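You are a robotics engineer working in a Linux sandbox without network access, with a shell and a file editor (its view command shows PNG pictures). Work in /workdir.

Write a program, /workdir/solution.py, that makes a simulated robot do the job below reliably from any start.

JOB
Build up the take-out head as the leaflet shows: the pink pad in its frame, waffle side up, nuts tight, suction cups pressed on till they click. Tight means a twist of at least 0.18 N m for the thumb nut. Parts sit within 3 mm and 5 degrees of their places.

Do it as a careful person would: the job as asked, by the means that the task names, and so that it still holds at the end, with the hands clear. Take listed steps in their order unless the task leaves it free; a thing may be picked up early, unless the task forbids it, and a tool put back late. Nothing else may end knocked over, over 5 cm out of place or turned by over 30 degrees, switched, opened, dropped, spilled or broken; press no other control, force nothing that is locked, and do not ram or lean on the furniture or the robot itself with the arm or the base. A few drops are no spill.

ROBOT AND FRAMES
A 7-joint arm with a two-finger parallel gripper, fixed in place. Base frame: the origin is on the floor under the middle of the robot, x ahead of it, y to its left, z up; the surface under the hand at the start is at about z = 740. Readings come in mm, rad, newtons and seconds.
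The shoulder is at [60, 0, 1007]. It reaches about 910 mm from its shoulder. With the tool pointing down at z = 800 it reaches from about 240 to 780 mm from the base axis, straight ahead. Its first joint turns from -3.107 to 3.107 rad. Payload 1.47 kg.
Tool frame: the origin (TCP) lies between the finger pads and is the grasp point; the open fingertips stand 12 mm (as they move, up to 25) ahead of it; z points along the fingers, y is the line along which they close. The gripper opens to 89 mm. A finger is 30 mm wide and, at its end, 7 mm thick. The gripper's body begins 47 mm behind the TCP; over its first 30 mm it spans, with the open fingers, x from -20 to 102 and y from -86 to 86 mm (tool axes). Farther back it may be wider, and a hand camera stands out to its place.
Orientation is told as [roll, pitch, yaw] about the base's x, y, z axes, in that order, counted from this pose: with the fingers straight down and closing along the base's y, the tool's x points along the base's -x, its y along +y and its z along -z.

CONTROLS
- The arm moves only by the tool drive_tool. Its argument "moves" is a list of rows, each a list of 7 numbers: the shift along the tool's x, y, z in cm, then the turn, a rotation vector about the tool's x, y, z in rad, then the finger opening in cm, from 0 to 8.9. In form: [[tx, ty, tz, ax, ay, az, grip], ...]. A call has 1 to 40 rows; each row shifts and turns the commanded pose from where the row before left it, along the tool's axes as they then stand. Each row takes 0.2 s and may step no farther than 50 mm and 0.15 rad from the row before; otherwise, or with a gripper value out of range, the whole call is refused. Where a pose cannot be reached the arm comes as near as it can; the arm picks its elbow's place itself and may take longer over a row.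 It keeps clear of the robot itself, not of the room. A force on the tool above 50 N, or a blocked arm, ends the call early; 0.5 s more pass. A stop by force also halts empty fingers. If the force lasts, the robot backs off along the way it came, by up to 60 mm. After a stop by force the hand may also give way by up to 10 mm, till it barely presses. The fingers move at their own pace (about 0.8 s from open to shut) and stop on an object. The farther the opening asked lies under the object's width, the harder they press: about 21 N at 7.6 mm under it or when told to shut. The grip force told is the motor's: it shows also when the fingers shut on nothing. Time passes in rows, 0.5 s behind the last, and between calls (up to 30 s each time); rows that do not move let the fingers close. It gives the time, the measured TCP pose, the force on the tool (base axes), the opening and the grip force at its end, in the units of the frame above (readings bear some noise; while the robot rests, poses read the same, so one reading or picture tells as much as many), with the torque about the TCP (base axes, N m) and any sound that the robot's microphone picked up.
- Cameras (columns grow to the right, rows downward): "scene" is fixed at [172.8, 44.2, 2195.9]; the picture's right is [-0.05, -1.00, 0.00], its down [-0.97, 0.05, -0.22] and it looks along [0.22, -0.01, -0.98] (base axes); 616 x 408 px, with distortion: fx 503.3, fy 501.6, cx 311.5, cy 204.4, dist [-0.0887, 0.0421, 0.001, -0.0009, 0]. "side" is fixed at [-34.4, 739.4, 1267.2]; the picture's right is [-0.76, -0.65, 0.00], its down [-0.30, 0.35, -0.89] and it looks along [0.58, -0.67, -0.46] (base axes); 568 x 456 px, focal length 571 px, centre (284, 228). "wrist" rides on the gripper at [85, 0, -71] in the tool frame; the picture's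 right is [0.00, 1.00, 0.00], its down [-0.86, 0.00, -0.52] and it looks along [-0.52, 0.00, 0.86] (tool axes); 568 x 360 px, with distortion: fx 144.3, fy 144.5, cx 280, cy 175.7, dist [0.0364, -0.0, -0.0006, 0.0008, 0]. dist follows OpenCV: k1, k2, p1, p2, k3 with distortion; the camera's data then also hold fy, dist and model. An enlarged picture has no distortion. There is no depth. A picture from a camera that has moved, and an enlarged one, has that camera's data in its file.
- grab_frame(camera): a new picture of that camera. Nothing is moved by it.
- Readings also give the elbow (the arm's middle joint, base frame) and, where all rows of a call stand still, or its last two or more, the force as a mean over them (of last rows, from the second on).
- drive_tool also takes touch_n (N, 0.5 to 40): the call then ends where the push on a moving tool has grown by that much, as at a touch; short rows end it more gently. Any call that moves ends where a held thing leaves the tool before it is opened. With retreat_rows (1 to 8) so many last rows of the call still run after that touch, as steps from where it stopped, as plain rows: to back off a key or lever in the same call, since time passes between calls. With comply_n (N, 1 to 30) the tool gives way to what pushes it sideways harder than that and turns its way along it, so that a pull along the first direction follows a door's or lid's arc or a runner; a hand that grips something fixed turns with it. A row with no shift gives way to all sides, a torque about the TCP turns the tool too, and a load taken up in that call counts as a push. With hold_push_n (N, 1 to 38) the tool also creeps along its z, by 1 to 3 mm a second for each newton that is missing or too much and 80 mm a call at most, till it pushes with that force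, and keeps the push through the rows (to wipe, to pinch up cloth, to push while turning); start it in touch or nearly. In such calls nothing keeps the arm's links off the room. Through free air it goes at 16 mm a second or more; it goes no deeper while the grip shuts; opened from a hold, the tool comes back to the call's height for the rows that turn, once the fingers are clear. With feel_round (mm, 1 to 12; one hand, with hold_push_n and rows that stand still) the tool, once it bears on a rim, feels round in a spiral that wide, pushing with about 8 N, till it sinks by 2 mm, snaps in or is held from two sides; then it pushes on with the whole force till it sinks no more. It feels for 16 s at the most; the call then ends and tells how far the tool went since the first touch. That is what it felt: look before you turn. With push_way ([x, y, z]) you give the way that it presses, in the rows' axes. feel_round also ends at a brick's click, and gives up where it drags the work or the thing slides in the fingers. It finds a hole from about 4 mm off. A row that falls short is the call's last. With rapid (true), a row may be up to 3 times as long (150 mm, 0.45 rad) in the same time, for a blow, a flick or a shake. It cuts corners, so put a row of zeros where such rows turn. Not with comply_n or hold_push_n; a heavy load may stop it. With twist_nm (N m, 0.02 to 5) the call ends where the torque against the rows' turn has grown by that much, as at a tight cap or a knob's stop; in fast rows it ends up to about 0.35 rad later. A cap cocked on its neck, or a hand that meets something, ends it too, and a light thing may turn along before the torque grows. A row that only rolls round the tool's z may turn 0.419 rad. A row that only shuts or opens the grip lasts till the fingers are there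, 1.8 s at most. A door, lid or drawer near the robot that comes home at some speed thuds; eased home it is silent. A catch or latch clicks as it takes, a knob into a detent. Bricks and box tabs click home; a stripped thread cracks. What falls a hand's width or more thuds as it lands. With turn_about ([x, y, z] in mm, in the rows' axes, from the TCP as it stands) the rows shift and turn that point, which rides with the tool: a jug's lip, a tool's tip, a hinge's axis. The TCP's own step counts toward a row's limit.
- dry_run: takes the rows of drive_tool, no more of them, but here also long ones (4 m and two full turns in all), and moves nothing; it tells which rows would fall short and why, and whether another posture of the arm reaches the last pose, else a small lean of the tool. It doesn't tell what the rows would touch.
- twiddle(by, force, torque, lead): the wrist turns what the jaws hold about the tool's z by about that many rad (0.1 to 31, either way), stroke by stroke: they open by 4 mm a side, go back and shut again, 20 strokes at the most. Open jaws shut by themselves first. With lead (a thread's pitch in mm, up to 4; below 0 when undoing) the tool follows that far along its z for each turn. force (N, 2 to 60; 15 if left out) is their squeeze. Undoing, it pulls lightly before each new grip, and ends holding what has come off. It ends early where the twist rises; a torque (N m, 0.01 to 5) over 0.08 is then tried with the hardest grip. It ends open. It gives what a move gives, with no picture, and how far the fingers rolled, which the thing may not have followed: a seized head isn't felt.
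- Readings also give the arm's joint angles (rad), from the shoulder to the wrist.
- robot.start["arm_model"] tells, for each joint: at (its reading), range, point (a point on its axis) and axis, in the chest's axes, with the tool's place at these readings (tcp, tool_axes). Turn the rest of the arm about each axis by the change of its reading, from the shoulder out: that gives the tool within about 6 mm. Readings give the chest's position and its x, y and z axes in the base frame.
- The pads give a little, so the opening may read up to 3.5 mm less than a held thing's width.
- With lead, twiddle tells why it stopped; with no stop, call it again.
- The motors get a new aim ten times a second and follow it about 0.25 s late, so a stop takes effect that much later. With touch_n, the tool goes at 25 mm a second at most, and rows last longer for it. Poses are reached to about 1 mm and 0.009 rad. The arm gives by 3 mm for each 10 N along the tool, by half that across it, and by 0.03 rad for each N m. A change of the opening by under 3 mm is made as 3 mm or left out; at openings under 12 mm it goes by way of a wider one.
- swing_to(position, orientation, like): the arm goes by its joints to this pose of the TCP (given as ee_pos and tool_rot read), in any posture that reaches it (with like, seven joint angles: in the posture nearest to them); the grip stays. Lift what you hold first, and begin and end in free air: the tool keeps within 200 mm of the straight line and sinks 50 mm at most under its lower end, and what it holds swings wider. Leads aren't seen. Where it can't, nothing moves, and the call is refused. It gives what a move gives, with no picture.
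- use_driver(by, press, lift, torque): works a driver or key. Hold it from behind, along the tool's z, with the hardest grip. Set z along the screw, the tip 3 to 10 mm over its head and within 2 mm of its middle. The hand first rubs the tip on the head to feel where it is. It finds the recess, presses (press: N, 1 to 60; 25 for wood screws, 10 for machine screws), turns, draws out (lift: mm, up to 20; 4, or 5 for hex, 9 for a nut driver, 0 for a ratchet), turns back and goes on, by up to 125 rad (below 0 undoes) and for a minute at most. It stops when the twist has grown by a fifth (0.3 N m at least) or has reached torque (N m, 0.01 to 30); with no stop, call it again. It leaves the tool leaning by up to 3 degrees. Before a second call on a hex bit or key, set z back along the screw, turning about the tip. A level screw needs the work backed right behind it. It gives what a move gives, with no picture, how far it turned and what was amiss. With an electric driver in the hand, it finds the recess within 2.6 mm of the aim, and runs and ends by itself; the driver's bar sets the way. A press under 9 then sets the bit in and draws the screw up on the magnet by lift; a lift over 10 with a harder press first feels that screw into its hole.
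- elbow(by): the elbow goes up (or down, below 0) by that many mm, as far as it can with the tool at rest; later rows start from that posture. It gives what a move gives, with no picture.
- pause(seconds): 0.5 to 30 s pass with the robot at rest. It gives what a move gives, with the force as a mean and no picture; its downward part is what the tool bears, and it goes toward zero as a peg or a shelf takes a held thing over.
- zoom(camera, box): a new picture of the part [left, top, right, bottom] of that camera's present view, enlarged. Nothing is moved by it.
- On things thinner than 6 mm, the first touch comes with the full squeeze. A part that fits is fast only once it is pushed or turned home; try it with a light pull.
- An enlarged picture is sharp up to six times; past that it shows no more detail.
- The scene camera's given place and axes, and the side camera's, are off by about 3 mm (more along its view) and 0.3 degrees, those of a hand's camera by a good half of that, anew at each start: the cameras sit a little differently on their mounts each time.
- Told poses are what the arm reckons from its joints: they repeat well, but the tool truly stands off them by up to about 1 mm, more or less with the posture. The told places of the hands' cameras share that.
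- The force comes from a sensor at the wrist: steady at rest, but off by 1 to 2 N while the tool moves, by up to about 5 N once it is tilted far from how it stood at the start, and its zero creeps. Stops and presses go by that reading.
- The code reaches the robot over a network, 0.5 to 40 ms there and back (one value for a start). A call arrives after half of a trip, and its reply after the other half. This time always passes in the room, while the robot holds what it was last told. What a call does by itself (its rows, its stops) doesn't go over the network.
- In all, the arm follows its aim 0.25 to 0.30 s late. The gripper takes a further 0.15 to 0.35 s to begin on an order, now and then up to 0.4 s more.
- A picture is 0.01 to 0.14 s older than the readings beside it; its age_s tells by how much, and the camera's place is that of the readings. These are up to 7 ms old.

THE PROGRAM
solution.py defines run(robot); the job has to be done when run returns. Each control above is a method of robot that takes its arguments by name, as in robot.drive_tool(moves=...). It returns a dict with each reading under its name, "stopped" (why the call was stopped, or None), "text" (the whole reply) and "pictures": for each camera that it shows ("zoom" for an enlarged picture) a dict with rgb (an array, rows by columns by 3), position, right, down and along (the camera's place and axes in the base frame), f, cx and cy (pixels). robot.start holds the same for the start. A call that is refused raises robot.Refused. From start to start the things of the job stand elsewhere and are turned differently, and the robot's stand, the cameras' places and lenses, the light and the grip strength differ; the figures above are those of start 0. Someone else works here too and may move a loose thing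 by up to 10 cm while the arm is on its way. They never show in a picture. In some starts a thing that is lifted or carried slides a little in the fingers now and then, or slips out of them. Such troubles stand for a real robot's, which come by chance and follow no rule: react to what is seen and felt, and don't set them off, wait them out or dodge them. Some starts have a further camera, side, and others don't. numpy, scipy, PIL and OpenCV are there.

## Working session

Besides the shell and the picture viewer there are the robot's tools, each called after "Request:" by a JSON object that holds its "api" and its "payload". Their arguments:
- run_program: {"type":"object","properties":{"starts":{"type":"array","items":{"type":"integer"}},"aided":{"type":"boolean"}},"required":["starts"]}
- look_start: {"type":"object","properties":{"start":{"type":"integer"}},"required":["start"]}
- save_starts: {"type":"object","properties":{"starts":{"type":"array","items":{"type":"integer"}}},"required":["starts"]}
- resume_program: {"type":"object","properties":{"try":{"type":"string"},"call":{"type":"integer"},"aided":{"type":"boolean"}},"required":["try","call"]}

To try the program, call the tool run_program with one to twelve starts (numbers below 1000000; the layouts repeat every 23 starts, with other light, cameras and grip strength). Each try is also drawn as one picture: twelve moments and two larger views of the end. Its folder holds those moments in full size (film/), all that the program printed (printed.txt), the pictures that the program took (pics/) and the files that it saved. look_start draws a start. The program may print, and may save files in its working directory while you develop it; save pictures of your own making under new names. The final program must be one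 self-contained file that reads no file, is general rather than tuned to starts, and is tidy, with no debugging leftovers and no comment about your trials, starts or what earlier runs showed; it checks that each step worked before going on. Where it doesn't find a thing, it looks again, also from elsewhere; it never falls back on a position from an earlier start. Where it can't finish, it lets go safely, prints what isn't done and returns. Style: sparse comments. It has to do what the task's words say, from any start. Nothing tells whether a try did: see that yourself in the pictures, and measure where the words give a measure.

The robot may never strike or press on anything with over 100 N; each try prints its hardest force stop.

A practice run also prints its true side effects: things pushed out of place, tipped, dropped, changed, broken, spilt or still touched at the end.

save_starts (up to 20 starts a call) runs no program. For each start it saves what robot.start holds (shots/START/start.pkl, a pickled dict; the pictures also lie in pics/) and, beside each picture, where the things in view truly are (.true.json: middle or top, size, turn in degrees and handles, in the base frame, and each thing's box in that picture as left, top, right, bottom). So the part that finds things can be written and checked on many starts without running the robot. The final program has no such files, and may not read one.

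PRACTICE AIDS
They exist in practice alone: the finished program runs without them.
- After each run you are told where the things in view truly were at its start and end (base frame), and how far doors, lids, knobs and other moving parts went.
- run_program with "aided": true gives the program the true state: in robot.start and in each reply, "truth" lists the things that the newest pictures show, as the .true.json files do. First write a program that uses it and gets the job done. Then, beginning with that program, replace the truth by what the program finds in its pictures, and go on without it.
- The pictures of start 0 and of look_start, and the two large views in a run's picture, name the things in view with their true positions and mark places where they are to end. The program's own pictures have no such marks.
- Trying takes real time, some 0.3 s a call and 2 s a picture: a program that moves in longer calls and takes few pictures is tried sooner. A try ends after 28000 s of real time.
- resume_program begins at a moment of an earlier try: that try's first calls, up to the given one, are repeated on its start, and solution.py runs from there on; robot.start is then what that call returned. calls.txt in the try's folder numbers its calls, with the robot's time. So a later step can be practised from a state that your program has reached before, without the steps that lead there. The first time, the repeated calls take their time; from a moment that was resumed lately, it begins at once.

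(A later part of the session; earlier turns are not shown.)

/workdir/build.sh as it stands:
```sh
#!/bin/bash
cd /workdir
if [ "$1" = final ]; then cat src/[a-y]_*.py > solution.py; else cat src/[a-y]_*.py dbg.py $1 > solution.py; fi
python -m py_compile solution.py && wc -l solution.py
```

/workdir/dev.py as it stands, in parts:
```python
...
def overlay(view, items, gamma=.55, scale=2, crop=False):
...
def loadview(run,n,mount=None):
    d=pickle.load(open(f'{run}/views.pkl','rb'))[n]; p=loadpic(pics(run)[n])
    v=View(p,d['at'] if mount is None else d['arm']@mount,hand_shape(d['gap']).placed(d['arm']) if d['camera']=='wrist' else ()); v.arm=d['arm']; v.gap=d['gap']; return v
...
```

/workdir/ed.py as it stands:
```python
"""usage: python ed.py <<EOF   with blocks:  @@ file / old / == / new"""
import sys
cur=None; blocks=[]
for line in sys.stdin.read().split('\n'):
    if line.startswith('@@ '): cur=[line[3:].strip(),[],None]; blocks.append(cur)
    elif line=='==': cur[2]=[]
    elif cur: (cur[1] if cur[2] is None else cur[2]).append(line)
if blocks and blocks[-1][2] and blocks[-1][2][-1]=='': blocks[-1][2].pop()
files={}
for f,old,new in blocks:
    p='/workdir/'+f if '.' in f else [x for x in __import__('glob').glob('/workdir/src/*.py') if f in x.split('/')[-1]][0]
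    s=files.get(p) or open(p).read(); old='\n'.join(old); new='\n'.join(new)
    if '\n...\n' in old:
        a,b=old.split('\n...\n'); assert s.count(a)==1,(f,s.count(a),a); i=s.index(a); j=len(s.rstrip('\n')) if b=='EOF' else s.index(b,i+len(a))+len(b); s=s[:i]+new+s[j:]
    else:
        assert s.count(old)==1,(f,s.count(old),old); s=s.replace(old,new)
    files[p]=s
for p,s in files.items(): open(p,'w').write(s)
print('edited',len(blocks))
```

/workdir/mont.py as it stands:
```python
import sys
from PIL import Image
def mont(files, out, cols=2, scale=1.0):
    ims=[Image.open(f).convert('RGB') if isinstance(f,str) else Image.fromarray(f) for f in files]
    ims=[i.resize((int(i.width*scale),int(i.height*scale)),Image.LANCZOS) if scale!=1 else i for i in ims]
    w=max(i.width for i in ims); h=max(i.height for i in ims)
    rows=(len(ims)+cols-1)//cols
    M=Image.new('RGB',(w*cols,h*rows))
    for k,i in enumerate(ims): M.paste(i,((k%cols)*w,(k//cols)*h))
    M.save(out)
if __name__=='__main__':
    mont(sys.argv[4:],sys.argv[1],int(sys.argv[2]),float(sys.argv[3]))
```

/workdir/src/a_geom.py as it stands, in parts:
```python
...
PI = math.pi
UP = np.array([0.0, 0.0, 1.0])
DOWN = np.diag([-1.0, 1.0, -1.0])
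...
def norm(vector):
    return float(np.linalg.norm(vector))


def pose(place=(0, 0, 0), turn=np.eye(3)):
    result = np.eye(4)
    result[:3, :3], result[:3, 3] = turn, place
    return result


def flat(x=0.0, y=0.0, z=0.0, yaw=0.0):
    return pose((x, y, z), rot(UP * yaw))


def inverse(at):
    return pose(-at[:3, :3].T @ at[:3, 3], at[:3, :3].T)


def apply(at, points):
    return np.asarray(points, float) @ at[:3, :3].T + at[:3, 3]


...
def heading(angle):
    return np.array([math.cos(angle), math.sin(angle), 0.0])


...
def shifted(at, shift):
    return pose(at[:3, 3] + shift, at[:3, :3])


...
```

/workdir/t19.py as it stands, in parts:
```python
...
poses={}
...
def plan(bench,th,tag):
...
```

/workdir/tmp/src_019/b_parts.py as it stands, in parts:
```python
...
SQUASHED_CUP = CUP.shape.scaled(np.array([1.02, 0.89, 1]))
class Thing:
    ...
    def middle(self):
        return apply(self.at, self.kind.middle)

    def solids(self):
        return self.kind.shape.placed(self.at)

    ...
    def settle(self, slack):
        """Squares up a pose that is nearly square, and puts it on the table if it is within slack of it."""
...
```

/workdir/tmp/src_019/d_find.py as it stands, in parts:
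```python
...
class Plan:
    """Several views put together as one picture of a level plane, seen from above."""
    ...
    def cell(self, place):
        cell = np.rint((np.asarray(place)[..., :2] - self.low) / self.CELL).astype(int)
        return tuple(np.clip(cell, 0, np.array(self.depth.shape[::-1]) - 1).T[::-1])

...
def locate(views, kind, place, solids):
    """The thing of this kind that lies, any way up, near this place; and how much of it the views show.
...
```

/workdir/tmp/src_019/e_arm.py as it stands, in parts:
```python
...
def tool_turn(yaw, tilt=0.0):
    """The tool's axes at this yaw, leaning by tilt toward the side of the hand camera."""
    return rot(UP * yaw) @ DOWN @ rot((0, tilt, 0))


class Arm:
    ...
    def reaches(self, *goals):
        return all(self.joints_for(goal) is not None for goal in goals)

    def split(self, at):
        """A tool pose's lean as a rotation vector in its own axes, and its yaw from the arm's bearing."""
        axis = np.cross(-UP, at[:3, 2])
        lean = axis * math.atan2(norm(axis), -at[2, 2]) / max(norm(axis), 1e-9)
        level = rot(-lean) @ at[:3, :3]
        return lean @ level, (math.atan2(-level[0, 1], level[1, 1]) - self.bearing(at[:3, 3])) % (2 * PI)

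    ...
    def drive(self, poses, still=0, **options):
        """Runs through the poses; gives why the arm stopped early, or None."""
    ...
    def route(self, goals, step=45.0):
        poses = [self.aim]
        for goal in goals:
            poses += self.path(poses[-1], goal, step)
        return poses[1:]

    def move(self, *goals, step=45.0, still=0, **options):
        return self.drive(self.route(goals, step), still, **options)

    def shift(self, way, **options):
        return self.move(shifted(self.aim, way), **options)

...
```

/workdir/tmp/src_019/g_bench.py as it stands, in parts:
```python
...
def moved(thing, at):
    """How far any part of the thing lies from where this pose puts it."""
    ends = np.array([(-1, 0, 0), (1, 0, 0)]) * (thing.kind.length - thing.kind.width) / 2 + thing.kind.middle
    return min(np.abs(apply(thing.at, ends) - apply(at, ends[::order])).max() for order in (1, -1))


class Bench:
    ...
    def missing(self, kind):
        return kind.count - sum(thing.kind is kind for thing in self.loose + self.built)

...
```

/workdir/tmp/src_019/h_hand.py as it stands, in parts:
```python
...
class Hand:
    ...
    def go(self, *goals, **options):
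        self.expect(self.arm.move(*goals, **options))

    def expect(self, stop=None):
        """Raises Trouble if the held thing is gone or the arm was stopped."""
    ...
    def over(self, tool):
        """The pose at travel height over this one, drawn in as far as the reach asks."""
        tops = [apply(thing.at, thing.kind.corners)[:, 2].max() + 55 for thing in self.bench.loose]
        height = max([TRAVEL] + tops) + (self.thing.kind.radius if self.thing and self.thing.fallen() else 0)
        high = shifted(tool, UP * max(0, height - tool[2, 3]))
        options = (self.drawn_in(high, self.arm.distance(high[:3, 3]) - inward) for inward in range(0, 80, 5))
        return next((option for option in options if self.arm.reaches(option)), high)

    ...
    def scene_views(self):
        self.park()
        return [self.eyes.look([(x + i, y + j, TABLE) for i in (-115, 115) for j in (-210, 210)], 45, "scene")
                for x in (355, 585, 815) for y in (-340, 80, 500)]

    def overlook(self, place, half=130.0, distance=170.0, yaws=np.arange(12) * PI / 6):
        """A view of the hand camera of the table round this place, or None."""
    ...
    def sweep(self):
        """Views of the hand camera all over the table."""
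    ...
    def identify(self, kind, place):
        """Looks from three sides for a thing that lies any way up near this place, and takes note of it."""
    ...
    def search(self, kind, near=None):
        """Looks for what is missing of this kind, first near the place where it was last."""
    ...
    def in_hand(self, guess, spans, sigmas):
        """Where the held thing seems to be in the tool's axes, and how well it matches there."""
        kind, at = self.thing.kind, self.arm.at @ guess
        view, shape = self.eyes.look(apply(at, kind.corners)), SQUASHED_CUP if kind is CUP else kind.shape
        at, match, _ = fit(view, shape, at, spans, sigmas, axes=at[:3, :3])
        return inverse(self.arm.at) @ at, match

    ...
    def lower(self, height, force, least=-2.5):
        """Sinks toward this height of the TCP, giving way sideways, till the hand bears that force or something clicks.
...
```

View /workdir/tmp/a.png

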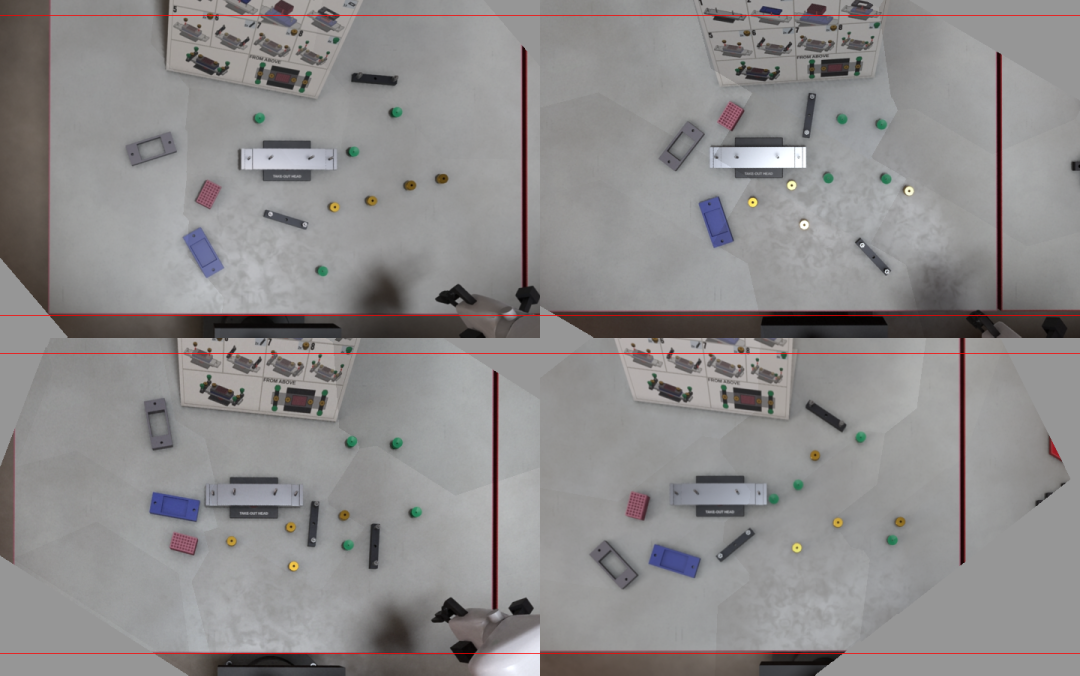

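```bash
cd /workdir; cat > summ.py <<'EOF'
import re,sys
def summ(path,full=False):
    t='0'; out=[]; lows=[]; nt=0
    for l in open(path):
        l=l.strip()
        if l.startswith('#'):
            m=re.search(r' t(\d+) ',l)
            if m: t=m.group(1)
            if 'HEARD' in l and 'snap' not in l: out.append('heard:'+l.split('HEARD ')[1][:12])
            if 'force on' in l or 'blocked' in l: out.append('!!'+l[-90:])
            continue
        w=l.split()[0] if l else ''
        name=lambda:re.search(r'(plate|pad frame|pad|arm|nut|cup(?! arm))',l.replace('cup arm','arm')).group(1).split()[-1]
        if w in('LAY',): out.append('\n t%s %s:'%(t,name()))
        elif w=='SCREW': out.append('\n t%s nut:'%t)
        elif w=='PLUG': out.append('\n t%s cup:'%t)
        elif w=='TROUBLE': out.append('[T@%s %s]'%(t,l.split(' ',3)[3]))
        elif w in('DRAG','FETCH'): out.append(w.lower()+'('+name()+')')
        elif w in('SET_DOWN','SEARCH','RUB'): out.append(w.lower()+('!' if 'False' in l else ''))
        elif w=='LOCATE': out.append('loc(%s %s up%s w%s)'%(name(),','.join(re.search(r'\[(\S+) (\S+) (\S+)',l).groups()),re.search(r'up \[.*, (\S+)\]',l).group(1),re.search(r'worth (\S+)',l).group(1)))
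        elif w=='TIGHTEN': out.append('tight' if 'True' in l else 'loose')
        elif w=='UPDATE': out.append('upd')
        elif w in('EXAMINE','IN_HAND'):
            m=float(l.rsplit(' ',1)[1][:-1])
            if m<(.8 if w=='EXAMINE' else .5): out.append('%s%.2f'%(w[0].lower(),m))
    return ' '.join(out)
for s in sys.argv[2:]:
    r=summ(f'runs/{sys.argv[1]}_start{s}/log.txt'); print('== start',s,r.replace('\n t',' |'))
EOF
python summ.py 019 0 5 7 10 25 26 27 29 31
```

```text
== start 0 upd  |47 plate: rub  |106 pad:  |137 frame:  |169 nut: tight  |301 nut: tight  |505 arm: e0.77  |534 arm: fetch(arm) drag(arm) e0.79 search upd loc(nut 552.1,-312.4,739.2 up1.0 w0.89) loc(arm 730.3,-171.9,741.6 up1.0 w1.49) upd loc(nut 570.8,-395.4,740.4 up0.97 w0.99) loc(cup 732.0,97.0,740.6 up1.0 w1.29) e0.77  |732 nut: fetch(nut) e0.51 set_down [T@770 the thumb nut slipped out of the fingers] search upd loc(nut 553.6,-313.2,739.2 up1.0 w0.95) upd loc(cup 319.3,-72.8,739.8 up1.0 w1.28) loc(cup 731.7,97.3,740.6 up1.0 w1.25) loc(cup 749.0,-272.6,740.8 up1.0 w1.27)  |873 nut: tight  |1021 nut: tight  |1241 cup: i0.45  |1275 cup:  |1307 cup:  |1338 cup: i0.49
== start 5 upd  |50 plate:  |95 pad: fetch(pad) set_down i0.45 e0.78  |152 frame: heard:thud [T@167 the pad frame slipped out of the fingers] search upd loc(frame 431.6,602.7,739.4 up1.0 w1.31) upd loc(nut 547.5,-162.0,740.7 up1.0 w1.12) loc(nut 478.5,112.6,740.2 up1.0 w0.83) loc(nut 545.2,2.8,739.7 up1.0 w0.53) loc(cup 498.6,-140.4,741.0 up1.0 w1.24) loc(arm 486.9,278.8,740.4 up1.0 w1.27)  |336 frame: fetch(frame) e0.73 set_down e0.77  |424 nut: tight  |576 nut: e0.72 tight fetch(cup) set_down  |754 arm: e0.77  |781 arm: e0.79 rub e0.78  |824 nut: tight  |1013 nut: search upd loc(nut 545.5,4.4,740.4 up1.0 w1.2) e0.78 tight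  |1198 cup: i0.46  |1239 cup: i0.24 i0.28 rub! rub!  |1407 cup: i0.47 i0.49  |1447 cup: i0.33 i0.40
== start 7 upd  |47 plate: heard:thud [T@77 the backing plate slipped out of the fingers] search upd loc(plate 597.0,329.4,741.1 up1.0 w1.69) upd loc(frame 815.5,377.6,739.2 up1.0 w1.23)  |156 plate:  |199 pad:  |226 frame: fetch(frame) set_down rub  |318 nut: tight  |539 nut: heard:thud [T@553 the thumb nut slipped out of the fingers] search upd loc(nut 550.1,176.1,740.4 up1.0 w1.08) upd loc(cup 488.1,-130.9,741.1 up0.99 w1.06) loc(arm 489.7,-204.6,741.0 up1.0 w1.22) loc(arm 548.8,-40.2,739.8 up1.0 w1.27)  |678 nut: tight  |990 arm: e0.77 e0.76  |1020 arm:  |1049 nut: tight  |1269 nut: tight  |1492 cup: i0.39 i0.37  |1522 cup: i0.26 heard:thud [T@1536 the suction cup slipped out of the fingers] search upd upd loc(cup 259.8,192.4,762.3 up-1.0 w2.03) loc(cup 762.9,-260.6,739.4 up1.0 w1.3)  |1601 cup: fetch(cup) set_down fetch(cup) e0.39 [T@1654 the suction cup wasn't where it had been] search upd loc(cup 333.7,191.8,748.1 up0.37 w1.61)  |1673 cup: fetch(cup) set_down i0.46 heard:thud [T@1729 the suction cup slipped out of the fingers] search upd upd loc(cup 763.5,-260.8,739.7 up1.0 w1.27) loc(cup 822.7,-7.8,746.5 up0.36 w1.67)  |1786 cup: fetch(cup) e0.77 set_down i0.38 i0.40  |1861 cup: i0.42 i0.38  |1893 cup:
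== start 10 upd  |42 plate:  |86 pad:  |113 frame:  |150 nut: tight  |336 nut: tight fetch(cup) set_down  |565 arm: rub rub e0.74  |618 arm: fetch(arm) set_down e0.73  |676 nut: tight  |871 nut: [T@883 the thumb nut slipped out of the fingers] search upd loc(nut 408.3,-429.8,740.7 up1.0 w1.69)  |905 nut: tight  |1107 cup: i0.43 i0.31  |1136 cup: i0.49  |1164 cup: i0.44  |1194 cup: i0.45
== start 25 upd  |47 plate:  |92 pad:  |120 frame:  |156 nut: tight  |352 nut: tight fetch(arm) set_down  |573 arm: rub  |609 arm:  |639 nut: tight  |778 nut: tight  |930 cup: i0.38 i0.34  |955 cup: i0.41 i0.32  |1021 cup: rub  |1118 cup: i0.47
== start 26 upd search upd loc(arm 577.2,213.4,767.1 up-0.19 w0.2) loc(arm 576.2,223.9,765.2 up-0.17 w0.4) upd upd loc(arm 351.6,-89.0,741.0 up1.0 w1.48)  |195 plate: search upd loc(plate 445.9,335.9,740.4 up1.0 w1.63) loc(nut 438.4,96.3,740.3 up1.0 w0.73)  |340 pad: fetch(pad) e0.08 [T@347 the pad wasn't where it had been] search upd loc(pad 750.2,355.8,739.3 up1.0 w2.7) loc(nut 547.2,129.4,739.0 up0.99 w1.03) upd loc(nut 436.0,98.9,740.9 up0.98 w0.75) loc(nut 499.8,235.0,740.8 up1.0 w1.3) loc(nut 529.5,-184.8,740.3 up1.0 w1.19) loc(cup 563.5,32.3,741.1 up1.0 w1.2) loc(cup 705.7,-110.9,740.6 up0.99 w1.25) loc(cup 561.2,-123.4,740.7 up1.0 w1.19) loc(cup 720.2,-5.7,740.6 up1.0 w1.31) loc(arm 733.8,82.9,740.6 up1.0 w1.49) loc(arm 351.5,-88.9,740.5 up1.0 w1.52)  |645 pad: fetch(pad) set_down  |729 frame:  |759 nut: fetch(nut) e0.59 set_down fetch(nut) e0.48 set_down loose tight  |1017 nut: [T@1031 the thumb nut slipped out of the fingers] search upd loc(nut 600.0,-184.5,753.6 up0.01 w1.85) upd loc(nut 432.8,88.1,739.0 up1.0 w0.88) loc(nut 339.6,210.3,740.9 up0.99 w1.18) loc(cup 707.6,-110.8,740.7 up1.0 w1.26)  |1148 nut: fetch(nut) e0.65 set_down [T@1178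 the thumb nut slipped out of the fingers] search upd loc(nut 206.2,230.1,754.8 up0.14 w0.01) loc(nut 333.8,213.0,753.6 up0.07 w1.22)  |1234 nut: fetch(nut) set_down fetch(nut) set_down tight fetch(arm) set_down  |1529 arm: rub  |1564 arm:  |1596 nut: loose loose tight  |1841 nut: tight  |1997 cup: i0.41 i0.34  |2094 cup: i0.42 i0.37  |2146 cup:  |2177 cup: i0.42 i0.38
== start 27 upd  |52 plate:  |95 pad: fetch(pad) set_down e0.78  |157 frame: rub! rub e0.75  |228 nut: tight  |369 nut: tight fetch(arm) set_down  |526 arm: rub rub  |574 arm:  |602 nut: tight  |790 nut: tight  |983 cup:  |1012 cup:  |1065 cup: i0.39  |1098 cup:
== start 29 upd  |45 plate:  |90 pad:  |119 frame:  |149 nut: tight  |361 nut: loose tight fetch(cup) set_down  |540 arm:  |568 arm:  |598 nut: tight  |754 nut: tight  |951 cup:  |981 cup: i0.41 i0.44  |1009 cup:  |1078 cup: i0.38 i0.36
== start 31 upd  |45 plate: fetch(plate) drag(plate) search upd loc(plate 729.9,56.0,741.5 up1.0 w1.61) upd loc(nut 690.2,-138.6,740.2 up1.0 w1.11) loc(nut 427.2,-245.8,740.0 up1.0 w1.23) loc(cup 523.5,-54.7,741.2 up1.0 w1.04) loc(cup 526.2,-138.2,740.9 up0.99 w1.13) loc(arm 607.3,-274.8,741.1 up1.0 w1.24)  |330 pad:  |361 frame: e0.78  |395 nut: e0.79 loose tight  |574 nut: tight  |790 arm: e0.76  |820 arm:  |854 nut: tight  |1049 nut: tight  |1249 cup: fetch(cup) e0.48 set_down i0.47 i0.48  |1368 cup: i0.44  |1397 cup: i0.48 i0.44  |1431 cup: i0.49
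```

```bash
cd /workdir; awk '/^PLUG/{n++} n==2' runs/019_start5/log.txt | cut -c1-150 | sed 's/ q3 .* \(TOUCH\|HEARD\)/ \1/; s/ q3 [-0-9.]* *$//; s/ Mz [-0-9.]*//' | head -75
```

```text
PLUG [570.6 212.7 798.2 y0.000 l0.000]
PICK <suction cup [550.7 91.3 740.0 y-3.138 l0.000]> [570.6 212.7 798.2 y0.000 l0.000]
  #745 dr 5  t1241 550.6 91.0 885.5 | 0.0 0.0 -1.83 F 0.3 -0.3 0.4 g 35.7 0.0
  #746 dr 5  t1242 550.2 91.4 816.5 | 0.0 0.0 -1.83 F 0.2 0.0 0.2 g 35.7 0.1
  #747 zoom wrist pic 117
EXAMINE <suction cup [550.7 91.3 740.0 y-3.138 l0.000]> [550.7 91.3 740.0 y-3.138 l0.000] -> ([550.5 89.9 740.1 y-3.138 l0.000] 0.93)
  #748 dr 1  t1243 550.6 90.8 800.7 | -0.0 -0.0 -1.83 F 0.3 -0.2 0.1 g 35.7 0.1
APPROACH <suction cup [550.5 89.9 740.1 y-3.138 l0.000]> . -> Way([550.5 89.9 768.9 y1.313 l0.000] 36.0 [0.0 0.0 28.8 y3.142 l0.000])
  #749 dr 7 touch_n=5 t1245 550.5 90.1 768.5 | -0.0 -0.0 -1.83 F -0.2 0.0 0.4 g 35.7 0.1
  #750 dr 2  t1247 550.4 90.1 768.6 | -0.0 -0.0 -1.83 F -0.2 0.0 0.8 g 22.5 27.8
  #751 zoom wrist pic 118
IN_HAND [-0.1 -0.0 28.5 y-1.833 l0.002] -> ([-0.2 -0.9 28.5 y-1.833 l0.002] 0.24)
  #752 dr 3  t1248 550.5 90.1 809.0 | -0.0 0.0 -1.83 F 0.3 -0.2 0.1 g 22.5 27.9
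INSERT [570.6 212.7 798.2 y0.000 l0.000] 8.0 4.0 14.0
  #753 dr 7  t1250 570.8 213.1 884.5 | 0.0 0.0 -1.57 F 0.3 -0.7 0.0 g 22.5 27.7
  #754 dr 3  t1251 570.9 212.5 867.6 | 0.0 0.0 -1.57 F 0.2 -0.3 0.3 g 22.5 28.1
  #755 zoom wrist pic 119
IN_HAND [-0.2 -0.9 28.5 y-1.833 l0.002] -> ([-0.2 -0.9 21.8 y-1.833 l0.002] 0.28)
  #756 dr 5 touch_n=5 t1253 571.2 212.3 832.6 | 0.0 0.0 -1.58 F 0.2 0.0 0.1 g 22.5 27.6
  #757 dr 3  t1254 570.2 213.0 832.7 | 0.0 0.0 -1.58 F 0.4 -0.2 -0.1 g 26.5 27.8
  #758 dr 6 touch_n=3.5 t1256 570.8 212.5 827.7 | 0.0 0.0 -1.57 F 0.1 -0.4 0.6 g 26.5 27.7 TOUCH 
  #759 dr 2  t1257 571.0 212.5 827.7 | 0.0 0.0 -1.57 F 0.1 -0.3 0.3 g 26.5 27.4
  #760 dr 4 touch_n=3.5 t1258 571.0 212.5 827.7 | 0.0 0.0 -1.57 F 0.0 -0.5 0.5 g 26.5 27.5 TOUCH 
  #761 dr 2  t1259 571.1 212.5 827.7 | 0.0 0.0 -1.57 F 0.2 -0.5 0.2 g 26.5 27.7
  #762 dr 4 touch_n=3.5 t1260 571.1 212.5 827.7 | 0.0 0.0 -1.57 F 0.2 -0.3 0.6 g 26.5 28.0 TOUCH 
  #763 dr 2  t1260 571.1 212.5 827.7 | 0.0 0.0 -1.57 F 0.0 -0.2 0.4 g 26.5 27.7
  #764 dr 4 touch_n=3.5 t1262 571.1 212.5 827.7 | 0.0 0.0 -1.57 F -0.2 -0.3 0.9 g 26.5 27.8 TOUCH 
  #765 dr 2  t1262 571.2 212.5 827.7 | 0.0 0.0 -1.57 F -0.2 -0.2 0.7 g 26.5 28.0
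  #766 dr 4 touch_n=3.5 t1264 571.0 212.5 827.7 | 0.0 0.0 -1.57 F 0.1 -0.5 0.7 g 26.5 27.6 TOUCH 
  #767 dr 2  t1264 571.1 212.5 827.7 | 0.0 0.0 -1.57 F 0.1 -0.4 0.7 g 26.5 28.0
  #768 dr 4 touch_n=3.5 t1266 571.1 212.5 827.7 | 0.0 0.0 -1.57 F 0.0 -0.4 0.6 g 26.5 27.9 TOUCH 
  #769 dr 2  t1266 571.2 212.5 827.7 | 0.0 0.0 -1.57 F 0.1 -0.3 0.5 g 26.5 27.5
  #770 dr 4 touch_n=3.5 t1267 571.1 212.5 827.7 | 0.0 0.0 -1.57 F 0.0 -0.3 0.8 g 26.5 27.7 TOUCH 
  #771 dr 2  t1268 571.2 212.5 827.7 | 0.0 0.0 -1.57 F 0.0 -0.4 0.6 g 26.5 28.1
  #772 dr 4 touch_n=3.5 t1269 571.1 212.5 827.7 | 0.0 0.0 -1.57 F -0.2 -0.6 0.6 g 26.5 28.0 TOUCH 
  #773 dr 2  t1270 571.1 212.5 827.7 | 0.0 0.0 -1.57 F -0.2 -0.6 0.4 g 26.5 27.4
  #774 dr 4 touch_n=3.5 t1271 571.1 212.5 827.7 | 0.0 0.0 -1.57 F -0.3 -0.8 0.7 g 26.5 28.0 TOUCH 
  #775 dr 2  t1272 571.2 212.5 827.7 | 0.0 0.0 -1.57 F -0.1 -0.6 0.6 g 26.5 27.8
  #776 dr 4 touch_n=3.5 t1273 571.1 212.5 827.7 | 0.0 0.0 -1.57 F -0.1 -0.4 0.7 g 26.5 28.1 TOUCH 
  #777 dr 2  t1274 571.2 212.5 827.7 | 0.0 0.0 -1.57 F 0.2 -0.5 0.7 g 26.5 28.2
  #778 dr 4 touch_n=3.5 t1275 571.1 212.5 827.7 | 0.0 0.0 -1.57 F -0.3 -0.4 0.6 g 26.5 28.0 TOUCH 
  #779 dr 2  t1276 571.2 212.5 827.7 | 0.0 0.0 -1.57 F -0.3 -0.5 0.4 g 26.5 28.3
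  #780 dr 4 touch_n=3.5 t1277 571.1 212.5 827.7 | 0.0 0.0 -1.57 F -0.2 -0.4 0.6 g 26.5 28.4 TOUCH 
  #781 dr 2  t1278 571.2 212.5 827.7 | 0.0 0.0 -1.57 F -0.1 -0.3 0.6 g 26.5 28.2
  #782 dr 4 touch_n=3.5 t1279 571.2 212.5 827.7 | 0.0 0.0 -1.57 F 0.0 -0.3 0.5 g 26.5 27.6 TOUCH 
  #783 dr 2  t1280 571.2 212.5 827.7 | 0.0 0.0 -1.57 F -0.1 -0.3 0.5 g 26.5 27.7
  #784 dr 4 touch_n=3.5 t1281 571.1 212.5 827.7 | 0.0 0.0 -1.57 F 0.1 -0.5 0.8 g 26.5 27.9 TOUCH 
  #785 dr 2  t1282 571.1 212.5 827.7 | 0.0 0.0 -1.57 F 0.0 -0.4 0.5 g 26.5 28.2
  #786 dr 4 touch_n=3.5 t1283 571.1 212.5 827.7 | 0.0 0.0 -1.57 F -0.2 -0.4 0.9 g 26.5 27.9 TOUCH 
  #787 dr 2  t1284 571.2 212.5 827.7 | 0.0 0.0 -1.57 F -0.3 -0.3 0.9 g 26.5 27.3
  #788 dr 4 touch_n=3.5 t1285 571.2 212.5 827.7 | 0.0 0.0 -1.57 F -0.4 -0.5 0.9 g 26.5 27.9 TOUCH 
  #789 dr 2  t1286 571.2 212.5 827.7 | 0.0 0.0 -1.57 F -0.4 -0.5 0.7 g 26.5 27.8
  #790 dr 4 touch_n=3.5 t1287 571.1 212.6 827.7 | 0.0 0.0 -1.57 F -0.3 -0.7 0.9 g 26.5 28.7 TOUCH 
  #791 dr 2  t1288 571.1 212.5 827.7 | 0.0 0.0 -1.57 F -0.3 -0.5 0.6 g 26.5 27.8
  #792 dr 4 touch_n=3.5 t1289 571.1 212.5 827.7 | 0.0 0.0 -1.57 F -0.4 -0.6 0.8 g 26.5 27.8 TOUCH 
  #793 dr 2  t1290 571.2 212.5 827.7 | 0.0 0.0 -1.57 F -0.3 -0.5 0.8 g 26.5 28.3
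  #794 dr 4 touch_n=3.5 t1291 571.2 212.5 827.7 | 0.0 0.0 -1.57 F -0.2 -0.3 0.9 g 26.5 27.9 TOUCH 
  #795 dr 2  t1292 571.2 212.5 827.7 | 0.0 0.0 -1.57 F 0.0 -0.3 0.7 g 26.5 28.1
  #796 dr 4 touch_n=3.5 t1293 571.2 212.5 827.7 | 0.0 0.0 -1.57 F -0.2 -0.3 0.9 g 26.5 28.0 TOUCH 
  #797 dr 2  t1294 571.2 212.5 827.7 | 0.0 0.0 -1.57 F 0.1 -0.4 0.8 g 26.5 28.0
  #798 dr 4 touch_n=3.5 t1295 571.1 212.6 827.7 | 0.0 0.0 -1.57 F -0.4 -0.3 0.9 g 26.5 27.4 TOUCH 
  #799 dr 2  t1296 571.2 212.5 827.7 | 0.0 0.0 -1.57 F -0.1 -0.1 0.6 g 26.5 27.8
  #800 dr 4 touch_n=3.5 t1296 571.2 212.5 827.7 | 0.0 0.0 -1.57 F -0.4 -0.6 0.8 g 26.5 27.6 TOUCH 
  #801 dr 2  t1298 571.2 212.5 827.7 | 0.0 0.0 -1.57 F -0.3 -0.5 0.7 g 26.5 28.3
  #802 dr 4 touch_n=3.5 t1298 571.2 212.5 827.7 | 0.0 0.0 -1.57 F 0.0 -0.5 1.0 g 26.5 28.0 TOUCH 
  #803 dr 2  t1299 571.2 212.5 827.7 | 0.0 0.0 -1.57 F 0.2 -0.4 0.7 g 26.5 27.8
  #804 dr 4 touch_n=3.5 t1300 571.1 212.6 827.7 | 0.0 0.0 -1.57 F -0.1 -0.6 1.0 g 26.5 27.7 TOUCH 
  #805 dr 2  t1301 571.2 212.5 827.7 | 0.0 0.0 -1.57 F -0.2 -0.4 0.7 g 26.5 28.1
  #806 dr 4 touch_n=3.5 t1302 571.2 212.5 827.7 | 0.0 0.0 -1.57 F 0.1 -0.3 0.8 g 26.5 27.2 TOUCH 
  #807 dr 2  t1303 571.2 212.5 827.7 | 0.0 0.0 -1.57 F 0.1 -0.3 0.8 g 26.5 27.4
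  #808 dr 4 touch_n=3.5 t1304 571.2 212.5 827.7 | 0.0 0.0 -1.57 F -0.2 -0.2 1.1 g 26.5 28.5 TOUCH 
  #809 dr 2  t1305 571.2 212.5 827.7 | 0.0 0.0 -1.57 F 0.0 -0.2 0.9 g 26.5 28.7
  #810 dr 4 touch_n=3.5 t1306 571.2 212.5 827.7 | 0.0 0.0 -1.57 F -0.2 -0.3 1.2 g 26.5 28.2 TOUCH 
  #811 dr 2  t1307 571.2 212.5 827.7 | 0.0 0.0 -1.57 F -0.1 -0.5 1.1 g 26.5 27.7
  #812 dr 4 touch_n=3.5 t1308 571.1 212.6 827.7 | 0.0 0.0 -1.57 F -0.1 -0.3 1.2 g 26.5 27.9 TOUCH 
```

```bash
cd /workdir; python - <<'EOF'
import re,glob
for f in sorted(glob.glob('runs/01[59]_start*/log.txt')):
    kind=None; prev=None; out=[]
    for l in open(f):
        if l.startswith('PICK'): kind=re.search(r'<([a-z ]+) \[',l).group(1).split()[-1]; prev=None
        m=re.match(r'IN_HAND \[(\S+) (\S+) (\S+) .*-> \(\[(\S+) (\S+) (\S+) .*\] (\S+)\)',l)
        if m:
            v=[float(x) for x in m.groups()]
            if prev is None: prev=v[6]
            elif abs(v[5]-v[2])>1: out.append('%s dz%.1f m%.2f/%.2f'%(kind,v[5]-v[2],prev,v[6]))
    if out: print(f.split('/')[1],'; '.join(out))
EOF
for s in 25 26 29; do awk '/^PLUG/{n++} n>0' runs/019_start$s/log.txt | awk '/^PLUG/{if(c>8)print "touches",c; c=0} /TOUCH/{c++} END{if(c>8)print "touches",c}'; done; cat > t20.py <<'EOF'
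from dev import *
run='runs/019_start5'; ims=[]
import re
L=open(run+'/log.txt').read().split('\n'); k=0
for i,l in enumerate(L):
    m=re.match(r'IN_HAND .*-> \(\[(\S+) (\S+) (\S+) y(\S+)',l)
    if m and i>900 and len(ims)<8 and float(m.group(3))<30 and 'g 22' in ''.join(L[i-3:i]):
        n=int(L[i-1].split()[-1]); v=loadview(run,n); at=v.arm@pose([float(x) for x in m.groups()[:3]],DOWN)
        ims.append(cv2.resize(overlay(v,[(SQUASHED_CUP,at,())],scale=1),(400,254)))
mont(ims,'tmp/a.png',4)
EOF
python t20.py
```

```text
015_start10 plate dz4.5 m0.94/0.97
015_start2 pad dz2.0 m0.65/0.66
015_start3 pad dz1.7 m0.65/0.56
015_start4 nut dz9.0 m0.82/0.32
015_start5 frame dz2.4 m0.91/0.92; arm dz2.8 m0.82/0.72; cup dz-1.3 m0.57/0.66
015_start6 nut dz2.5 m0.82/0.71
015_start7 pad dz4.0 m0.60/0.60
019_start0 arm dz3.6 m0.72/0.75
019_start10 plate dz6.3 m0.94/0.91; arm dz3.3 m0.74/0.70
019_start25 pad dz2.0 m0.61/0.63
019_start26 plate dz3.6 m0.91/0.96; pad dz2.2 m0.66/0.63; cup dz-1.2 m0.41/0.34; cup dz-7.5 m0.42/0.37; cup dz-7.0 m0.42/0.38
019_start27 cup dz-7.8 m0.53/0.39
019_start31 cup dz-7.3 m0.47/0.48; cup dz-1.1 m0.54/0.44; cup dz-1.4 m0.56/0.49
019_start5 plate dz5.0 m0.88/0.90; cup dz-6.7 m0.24/0.28; cup dz3.4 m0.33/0.40
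019_start7 pad dz2.2 m0.58/0.64; cup dz-1.2 m0.42/0.38
touches 18
touches 32
touches 31
touches 14
touches 19
```

View /workdir/tmp/a.png

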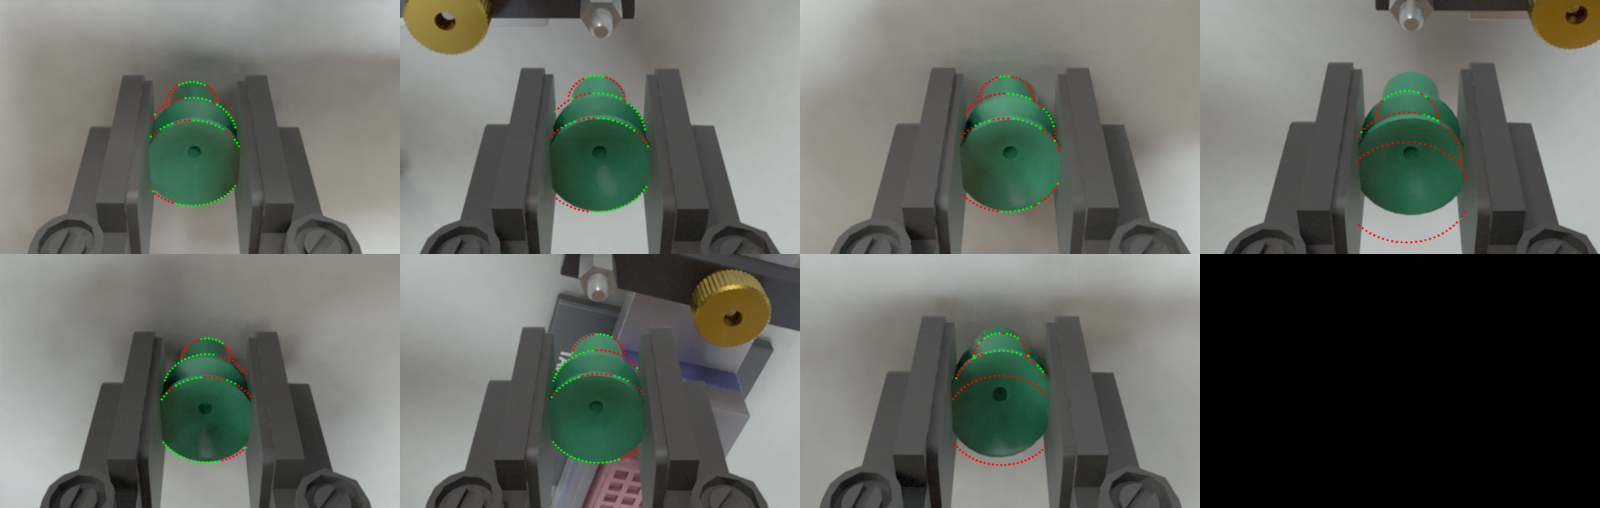

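```bash
cd /workdir; export OMP_NUM_THREADS=1; python ed.py <<'EOT'
@@ e_arm
        free = [0, 1, 3, 4, 5, 6]
==
        free = [0, 1, 3, 4, 5, 6]
        if min(norm(apply(goal, (0, 0, back))[:2]) for back in (0, -200)) < 235:
            return None
@@ e_arm
    def raise_elbow(self):
==
    def unwind(self):
        """Rolls the wrist away from the end of its range."""
        excess = self.joints[6] - np.clip(self.joints[6], -1.5, 1.5)
        self.drive([self.aim @ flat(yaw=-excess * share) for share in np.linspace(0.2, 1, 5)])

    def raise_elbow(self):
@@ find
        self.views, self.low = views, np.array(low, float)
==
        self.views, self.low, self.high = views, np.array(low, float), high
@@ find
    def view_of(self, place):
==
    def shows(self, points):
        inside = (points[:, :2] > self.low) & (points[:, :2] < self.high)
        return inside.all() and self.depth[self.cell(points)].min() > 10

    def view_of(self, place):
@@ bench
if moved(twin, thing.at) < 6), thing))
==
if moved(twin, thing.at) < 12), thing))
@@ bench
            found += [(0.6, thing) for thing in known if plan.depth[plan.cell(thing.middle())] < 15]
==
            found += [(0.6, thing) for thing in known if not plan.shows(apply(thing.at, kind.corners))]
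@@ hand
WHOLE_TABLE = (200, -600), (1000, 760)
==
WHOLE_TABLE = (216, -600), (1000, 760)
@@ hand
        """Looks from three sides for a thing that lies any way up near this place, and takes note of it."""
...
                self.bench.loose.append(thing.settle(5))
==
        """Looks from three sides for a thing that lies any way up near this place; tells whether it found one."""
        sides = [PI + side + np.linspace(-0.6, 0.6, 5) for side in (-1.8, 0, 1.8)]
        views = list(filter(None, (self.overlook(place, 2.1 * kind.radius, 140 + kind.radius, yaws) for yaws in sides)))
        thing, worth = locate(views, kind, place, self.bench.solids()) if views else (None, 0)
        if worth > 0.6:
            thing.least_match = 0.45
            self.bench.loose.append(thing.settle(5))
        return worth > 0.6
@@ hand
        view = None if near is None else self.overlook(near)
...
            yield [view], place[:2] - 190, place[:2] + 190
==
        def around(place, half):
            return np.maximum(place[:2] - half, (WHOLE_TABLE[0][0], -1e4)), place[:2] + half

        view = None if near is None else self.overlook(near)
        if view:
            yield [view], *around(near, 170)
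        yield self.scene_views(), *WHOLE_TABLE
        for place, view in self.sweep():
            yield [view], *around(place, 190)
@@ hand
        bench, tried = self.bench, []
...
                self.identify(kind, place)
==
        bench, in_vain = self.bench, []

        def check(kind, place):
            if bench.missing(kind) and all(other is not kind or norm(place[:2] - spot) > kind.radius / 2 for other, spot in in_vain):
                if not self.identify(kind, place):
                    in_vain.append((kind, place[:2]))
@@ hand
        """Takes note of how far the held thing has slid in the fingers."""
...
        if match > 0.6 * first_match and abs(slide) > 1:
==
        """Takes note of how far the held thing has slid down in the fingers."""
        before, first_match = self.seen
        now, match = self.in_hand(before @ flat(z=-4), (0, 0.6, 5, 0, 0, 0), (0.15, 0.6, 6, 0, 0.004, 0))
        slide = (inverse(before) @ now)[2, 3]
        if match > 0.7 * first_match and slide < -1:
@@ hand
        arm, clicks = self.arm, self.arm.clicks
...
                self.expect(arm.drive([], still=2))
==
        arm, clicks, touched = self.arm, self.arm.clicks, np.inf
        for _ in range(30):
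            load, left = arm.force - self.zero, arm.at[2, 3] - height
            if load[2] > force or left < least + 0.7 or arm.clicks > clicks:
                break
            if load[2] < 1.2 and 2 < left < touched - 1.5:
                arm.shift(UP * (height + least - arm.aim[2, 3]), step=3, touch_n=3.5)
                self.expect(arm.drive([], still=2))
                touched = arm.at[2, 3] - height
@@ hand
        self.go(shifted(tool, UP * (entry + 4)), step=8, touch_n=5)
==
        self.arm.move(shifted(tool, UP * (entry + 4)), step=8, touch_n=5)
@@ job
        views = self.scene_views()
==
        arm.unwind()
        views = self.scene_views()
@@ job
            arm.move(self.over(arm.aim), step=25)
==
            arm.move(self.over(arm.aim), step=25)
            arm.unwind()
EOT
grep -n "def suspects" -A10 src/h_hand.py; grep -n "def search" -A20 src/h_hand.py
```

```text
edited 15
119:    def suspects(self, kind, near, plan, views, corners):
120-        """Places where a fallen thing of this kind may lie."""
121-        bench = self.bench
122-        if not kind.hues:
123-            middles = [apply(bench.head, (x, 0, 0)) for x in (-70, 70)]
124-            return [] if len(views) == 1 else middles if near is None else [near, *middles]
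125-        on_head = [at for at in Plan(views, *corners, 55).blobs(kind) if (np.abs((inverse(bench.head) @ at)[:2, 3]) < (150, 80)).all()]
126-        known = [thing.middle()[:2] for thing in bench.loose + bench.built if thing.kind is kind]
127-        return [at[:3, 3] for at in plan.blobs(kind) + on_head if all(norm(at[:2, 3] - place) > 14 for place in known)]
128-
129-    def search(self, kind, near=None):
129:    def search(self, kind, near=None):
130-        """Looks for what is missing of this kind, first near the place where it was last."""
131-        bench, in_vain = self.bench, []
132-
133-        def check(kind, place):
134-            if bench.missing(kind) and all(other is not kind or norm(place[:2] - spot) > kind.radius / 2 for other, spot in in_vain):
135-                if not self.identify(kind, place):
136-                    in_vain.append((kind, place[:2]))
137-
138-        for count, (views, *corners) in enumerate(self.looks(near)):
139-            plan = Plan(views, *corners, 14, bench.standing())
140-            for thing in bench.update(plan):
141-                bench.loose.remove(thing)
142-                check(thing.kind, thing.middle())
143-            for place in self.suspects(kind, near, plan, views, corners):
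144-                check(kind, place)
145-            if not any(map(bench.missing, KINDS if count == 0 and len(views) == 1 else [kind])):
146-                return
147-
148-    def examine(self, thing, at, spans, sigmas, margin=12.0):
149-        """The thing's pose near this one, as the hand camera sees it now, and how well it matches.
```

```bash
cd /workdir; export OMP_NUM_THREADS=1; python ed.py <<'EOT'
@@ e_arm
        excess = self.joints[6]
...
np.linspace(0.2, 1, 5)])
==
        if abs(self.split(self.aim)[1] - PI) > 2.6:
            self.drive([self.aim @ flat(yaw=-np.sign(self.joints[6]) * roll) for roll in (0.3, 0.6, 0.9)])
EOT
./build.sh final; python t21.py | grep -v "unused local"; ./build.sh; cat > t20.py <<'EOF'
from dev import *
for s in (24,32,28,53,3,10,4):
    class R: start=pickle.load(open(f'shots/{s}/start.pkl','rb'))
    a=Arm(R); a.drive=lambda poses,**k: setattr(a,'aim',poses[-1]); y0=a.split(a.aim)[1]; a.unwind()
    place=a.shoulder+330*heading(-0.95); goal=pose((*place[:2],1020),tool_turn(PI-0.95))
    print(s,R.start['joint angles'][6],round(y0,2),round(a.split(a.aim)[1],2),all(a.reaches(t) for t in a.route([goal])))
EOF
python t20.py; python t19.py 2>&1 | grep -c "NO \|DRAG"; sed -n 1,12p runs/019_start26/log.txt | cut -c1-200; grep -n "slipped" -B12 runs/019_start26/log.txt | tail -14 | cut -c1-170
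```

```text
edited 1
1731 solution.py
unused globals ['run']
unused methods/attrs set()
unknown attrs {'parked', '_replace', 'CELL', 'tools'}
1795 solution.py
24 -2.63 0.06 5.45 True
32 -2.663 0.12 5.5 True
28 2.494 0.05 0.95 True
53 -2.407 6.23 5.33 True
3 -2.459 6.19 5.29 True
10 2.372 0.18 1.08 True
4 2.782 0.27 1.17 True
2
SURVEY
  #1 dr 33  t7 251.7 -268.8 1021.0 | 0.0 -0.0 2.19 F -0.2 0.3 -0.5 Mz 0.0 g 88.8 0.0 q3 -0.59  
  #2 el 0 by=150 t9 251.8 -268.3 1021.2 | 0.0 -0.0 2.19 F -0.1 -0.2 -0.5 Mz 0.0 g 88.8 0.0 q3 -0.32  
  #3 dr 3  t10 251.7 -268.2 1020.3 | 0.0 0.01 2.19 F -0.2 0.1 -0.3 Mz 0.0 g 88.8 0.0 q3 -0.33  
  #4 zoom scene pic 0
  #5 zoom scene pic 1
  #6 zoom scene pic 2
  #7 zoom scene pic 3
  #8 zoom scene pic 4
  #9 zoom scene pic 5
  #10 zoom scene pic 6
  #11 zoom scene pic 7
--
725-  #567 dr 5  t1166 335.4 211.4 817.8 | 0.06 -0.01 -1.29 F -0.4 0.2 0.1 Mz 0.01 g 34.8 0.1 q3 0.36  
726-  #568 zoom wrist pic 140
727-EXAMINE <thumb nut [339.6 210.3 741.0 y2.367 l0.127]> [339.6 210.3 741.0 y2.367 l0.127] -> ([338.8 210.9 741.0 y2.367 l0.127] 0.65)
728-  #569 dr 1  t1168 335.7 211.8 801.3 | 0.06 -0.01 -1.29 F -0.4 0.0 0.5 Mz 0.01 g 34.8 0.1 q3 0.36  
729-APPROACH <thumb nut [338.8 210.9 741.0 y2.367 l0.127]> . -> Way([336.6 212.0 769.6 y1.847 l0.064] 35.0 [-1.4 0.0 28.7 y0.000 l0.105])
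730-  #570 dr 7 touch_n=5 t1170 337.3 212.4 769.3 | 0.06 -0.01 -1.29 F -0.1 0.1 0.2 Mz 0.01 g 34.8 0.0 q3 0.36  
731-  #571 dr 2  t1171 337.4 212.4 769.5 | 0.06 -0.01 -1.29 F 0.0 -0.1 0.8 Mz 0.02 g 25.5 21.9 q3 0.36  
732-  #572 dr 3  t1172 336.9 212.4 810.2 | 0.06 -0.01 -1.29 F -0.2 0.1 -0.2 Mz 0.01 g 25.5 21.5 q3 0.36  
733-SET_DOWN
734-  #573 dr 6  t1174 341.0 208.6 905.9 | 0.01 0.11 -1.05 F -0.1 -0.2 -0.5 Mz 0.0 g 25.5 22.1 q3 0.17  
735-  #574 dr 7  t1176 340.4 208.3 798.6 | 0.0 0.1 -1.04 F -0.2 0.0 0.1 Mz 0.01 g 0.0 18.0 q3 0.19 stopped in row 7: the held thing left the tool; the commanded pose is n
736-  #575 dr 5  t1178 340.5 208.3 798.8 | 0.0 0.1 -1.04 F 0.0 0.0 0.1 Mz 0.01 g 0.0 18.0 q3 0.19  
737:TROUBLE in screw the thumb nut slipped out of the fingers
```

```bash
cd /workdir; python ed.py <<'EOT'
@@ parts
        if norm(up - UP) * kind.radius < 2.5:
==
        if norm(up - UP) * kind.radius < 3.5:
EOT
./build.sh; rm -rf tmp/src_020; cp -r src tmp/src_020
```

```text
edited 1
1795 solution.py
```

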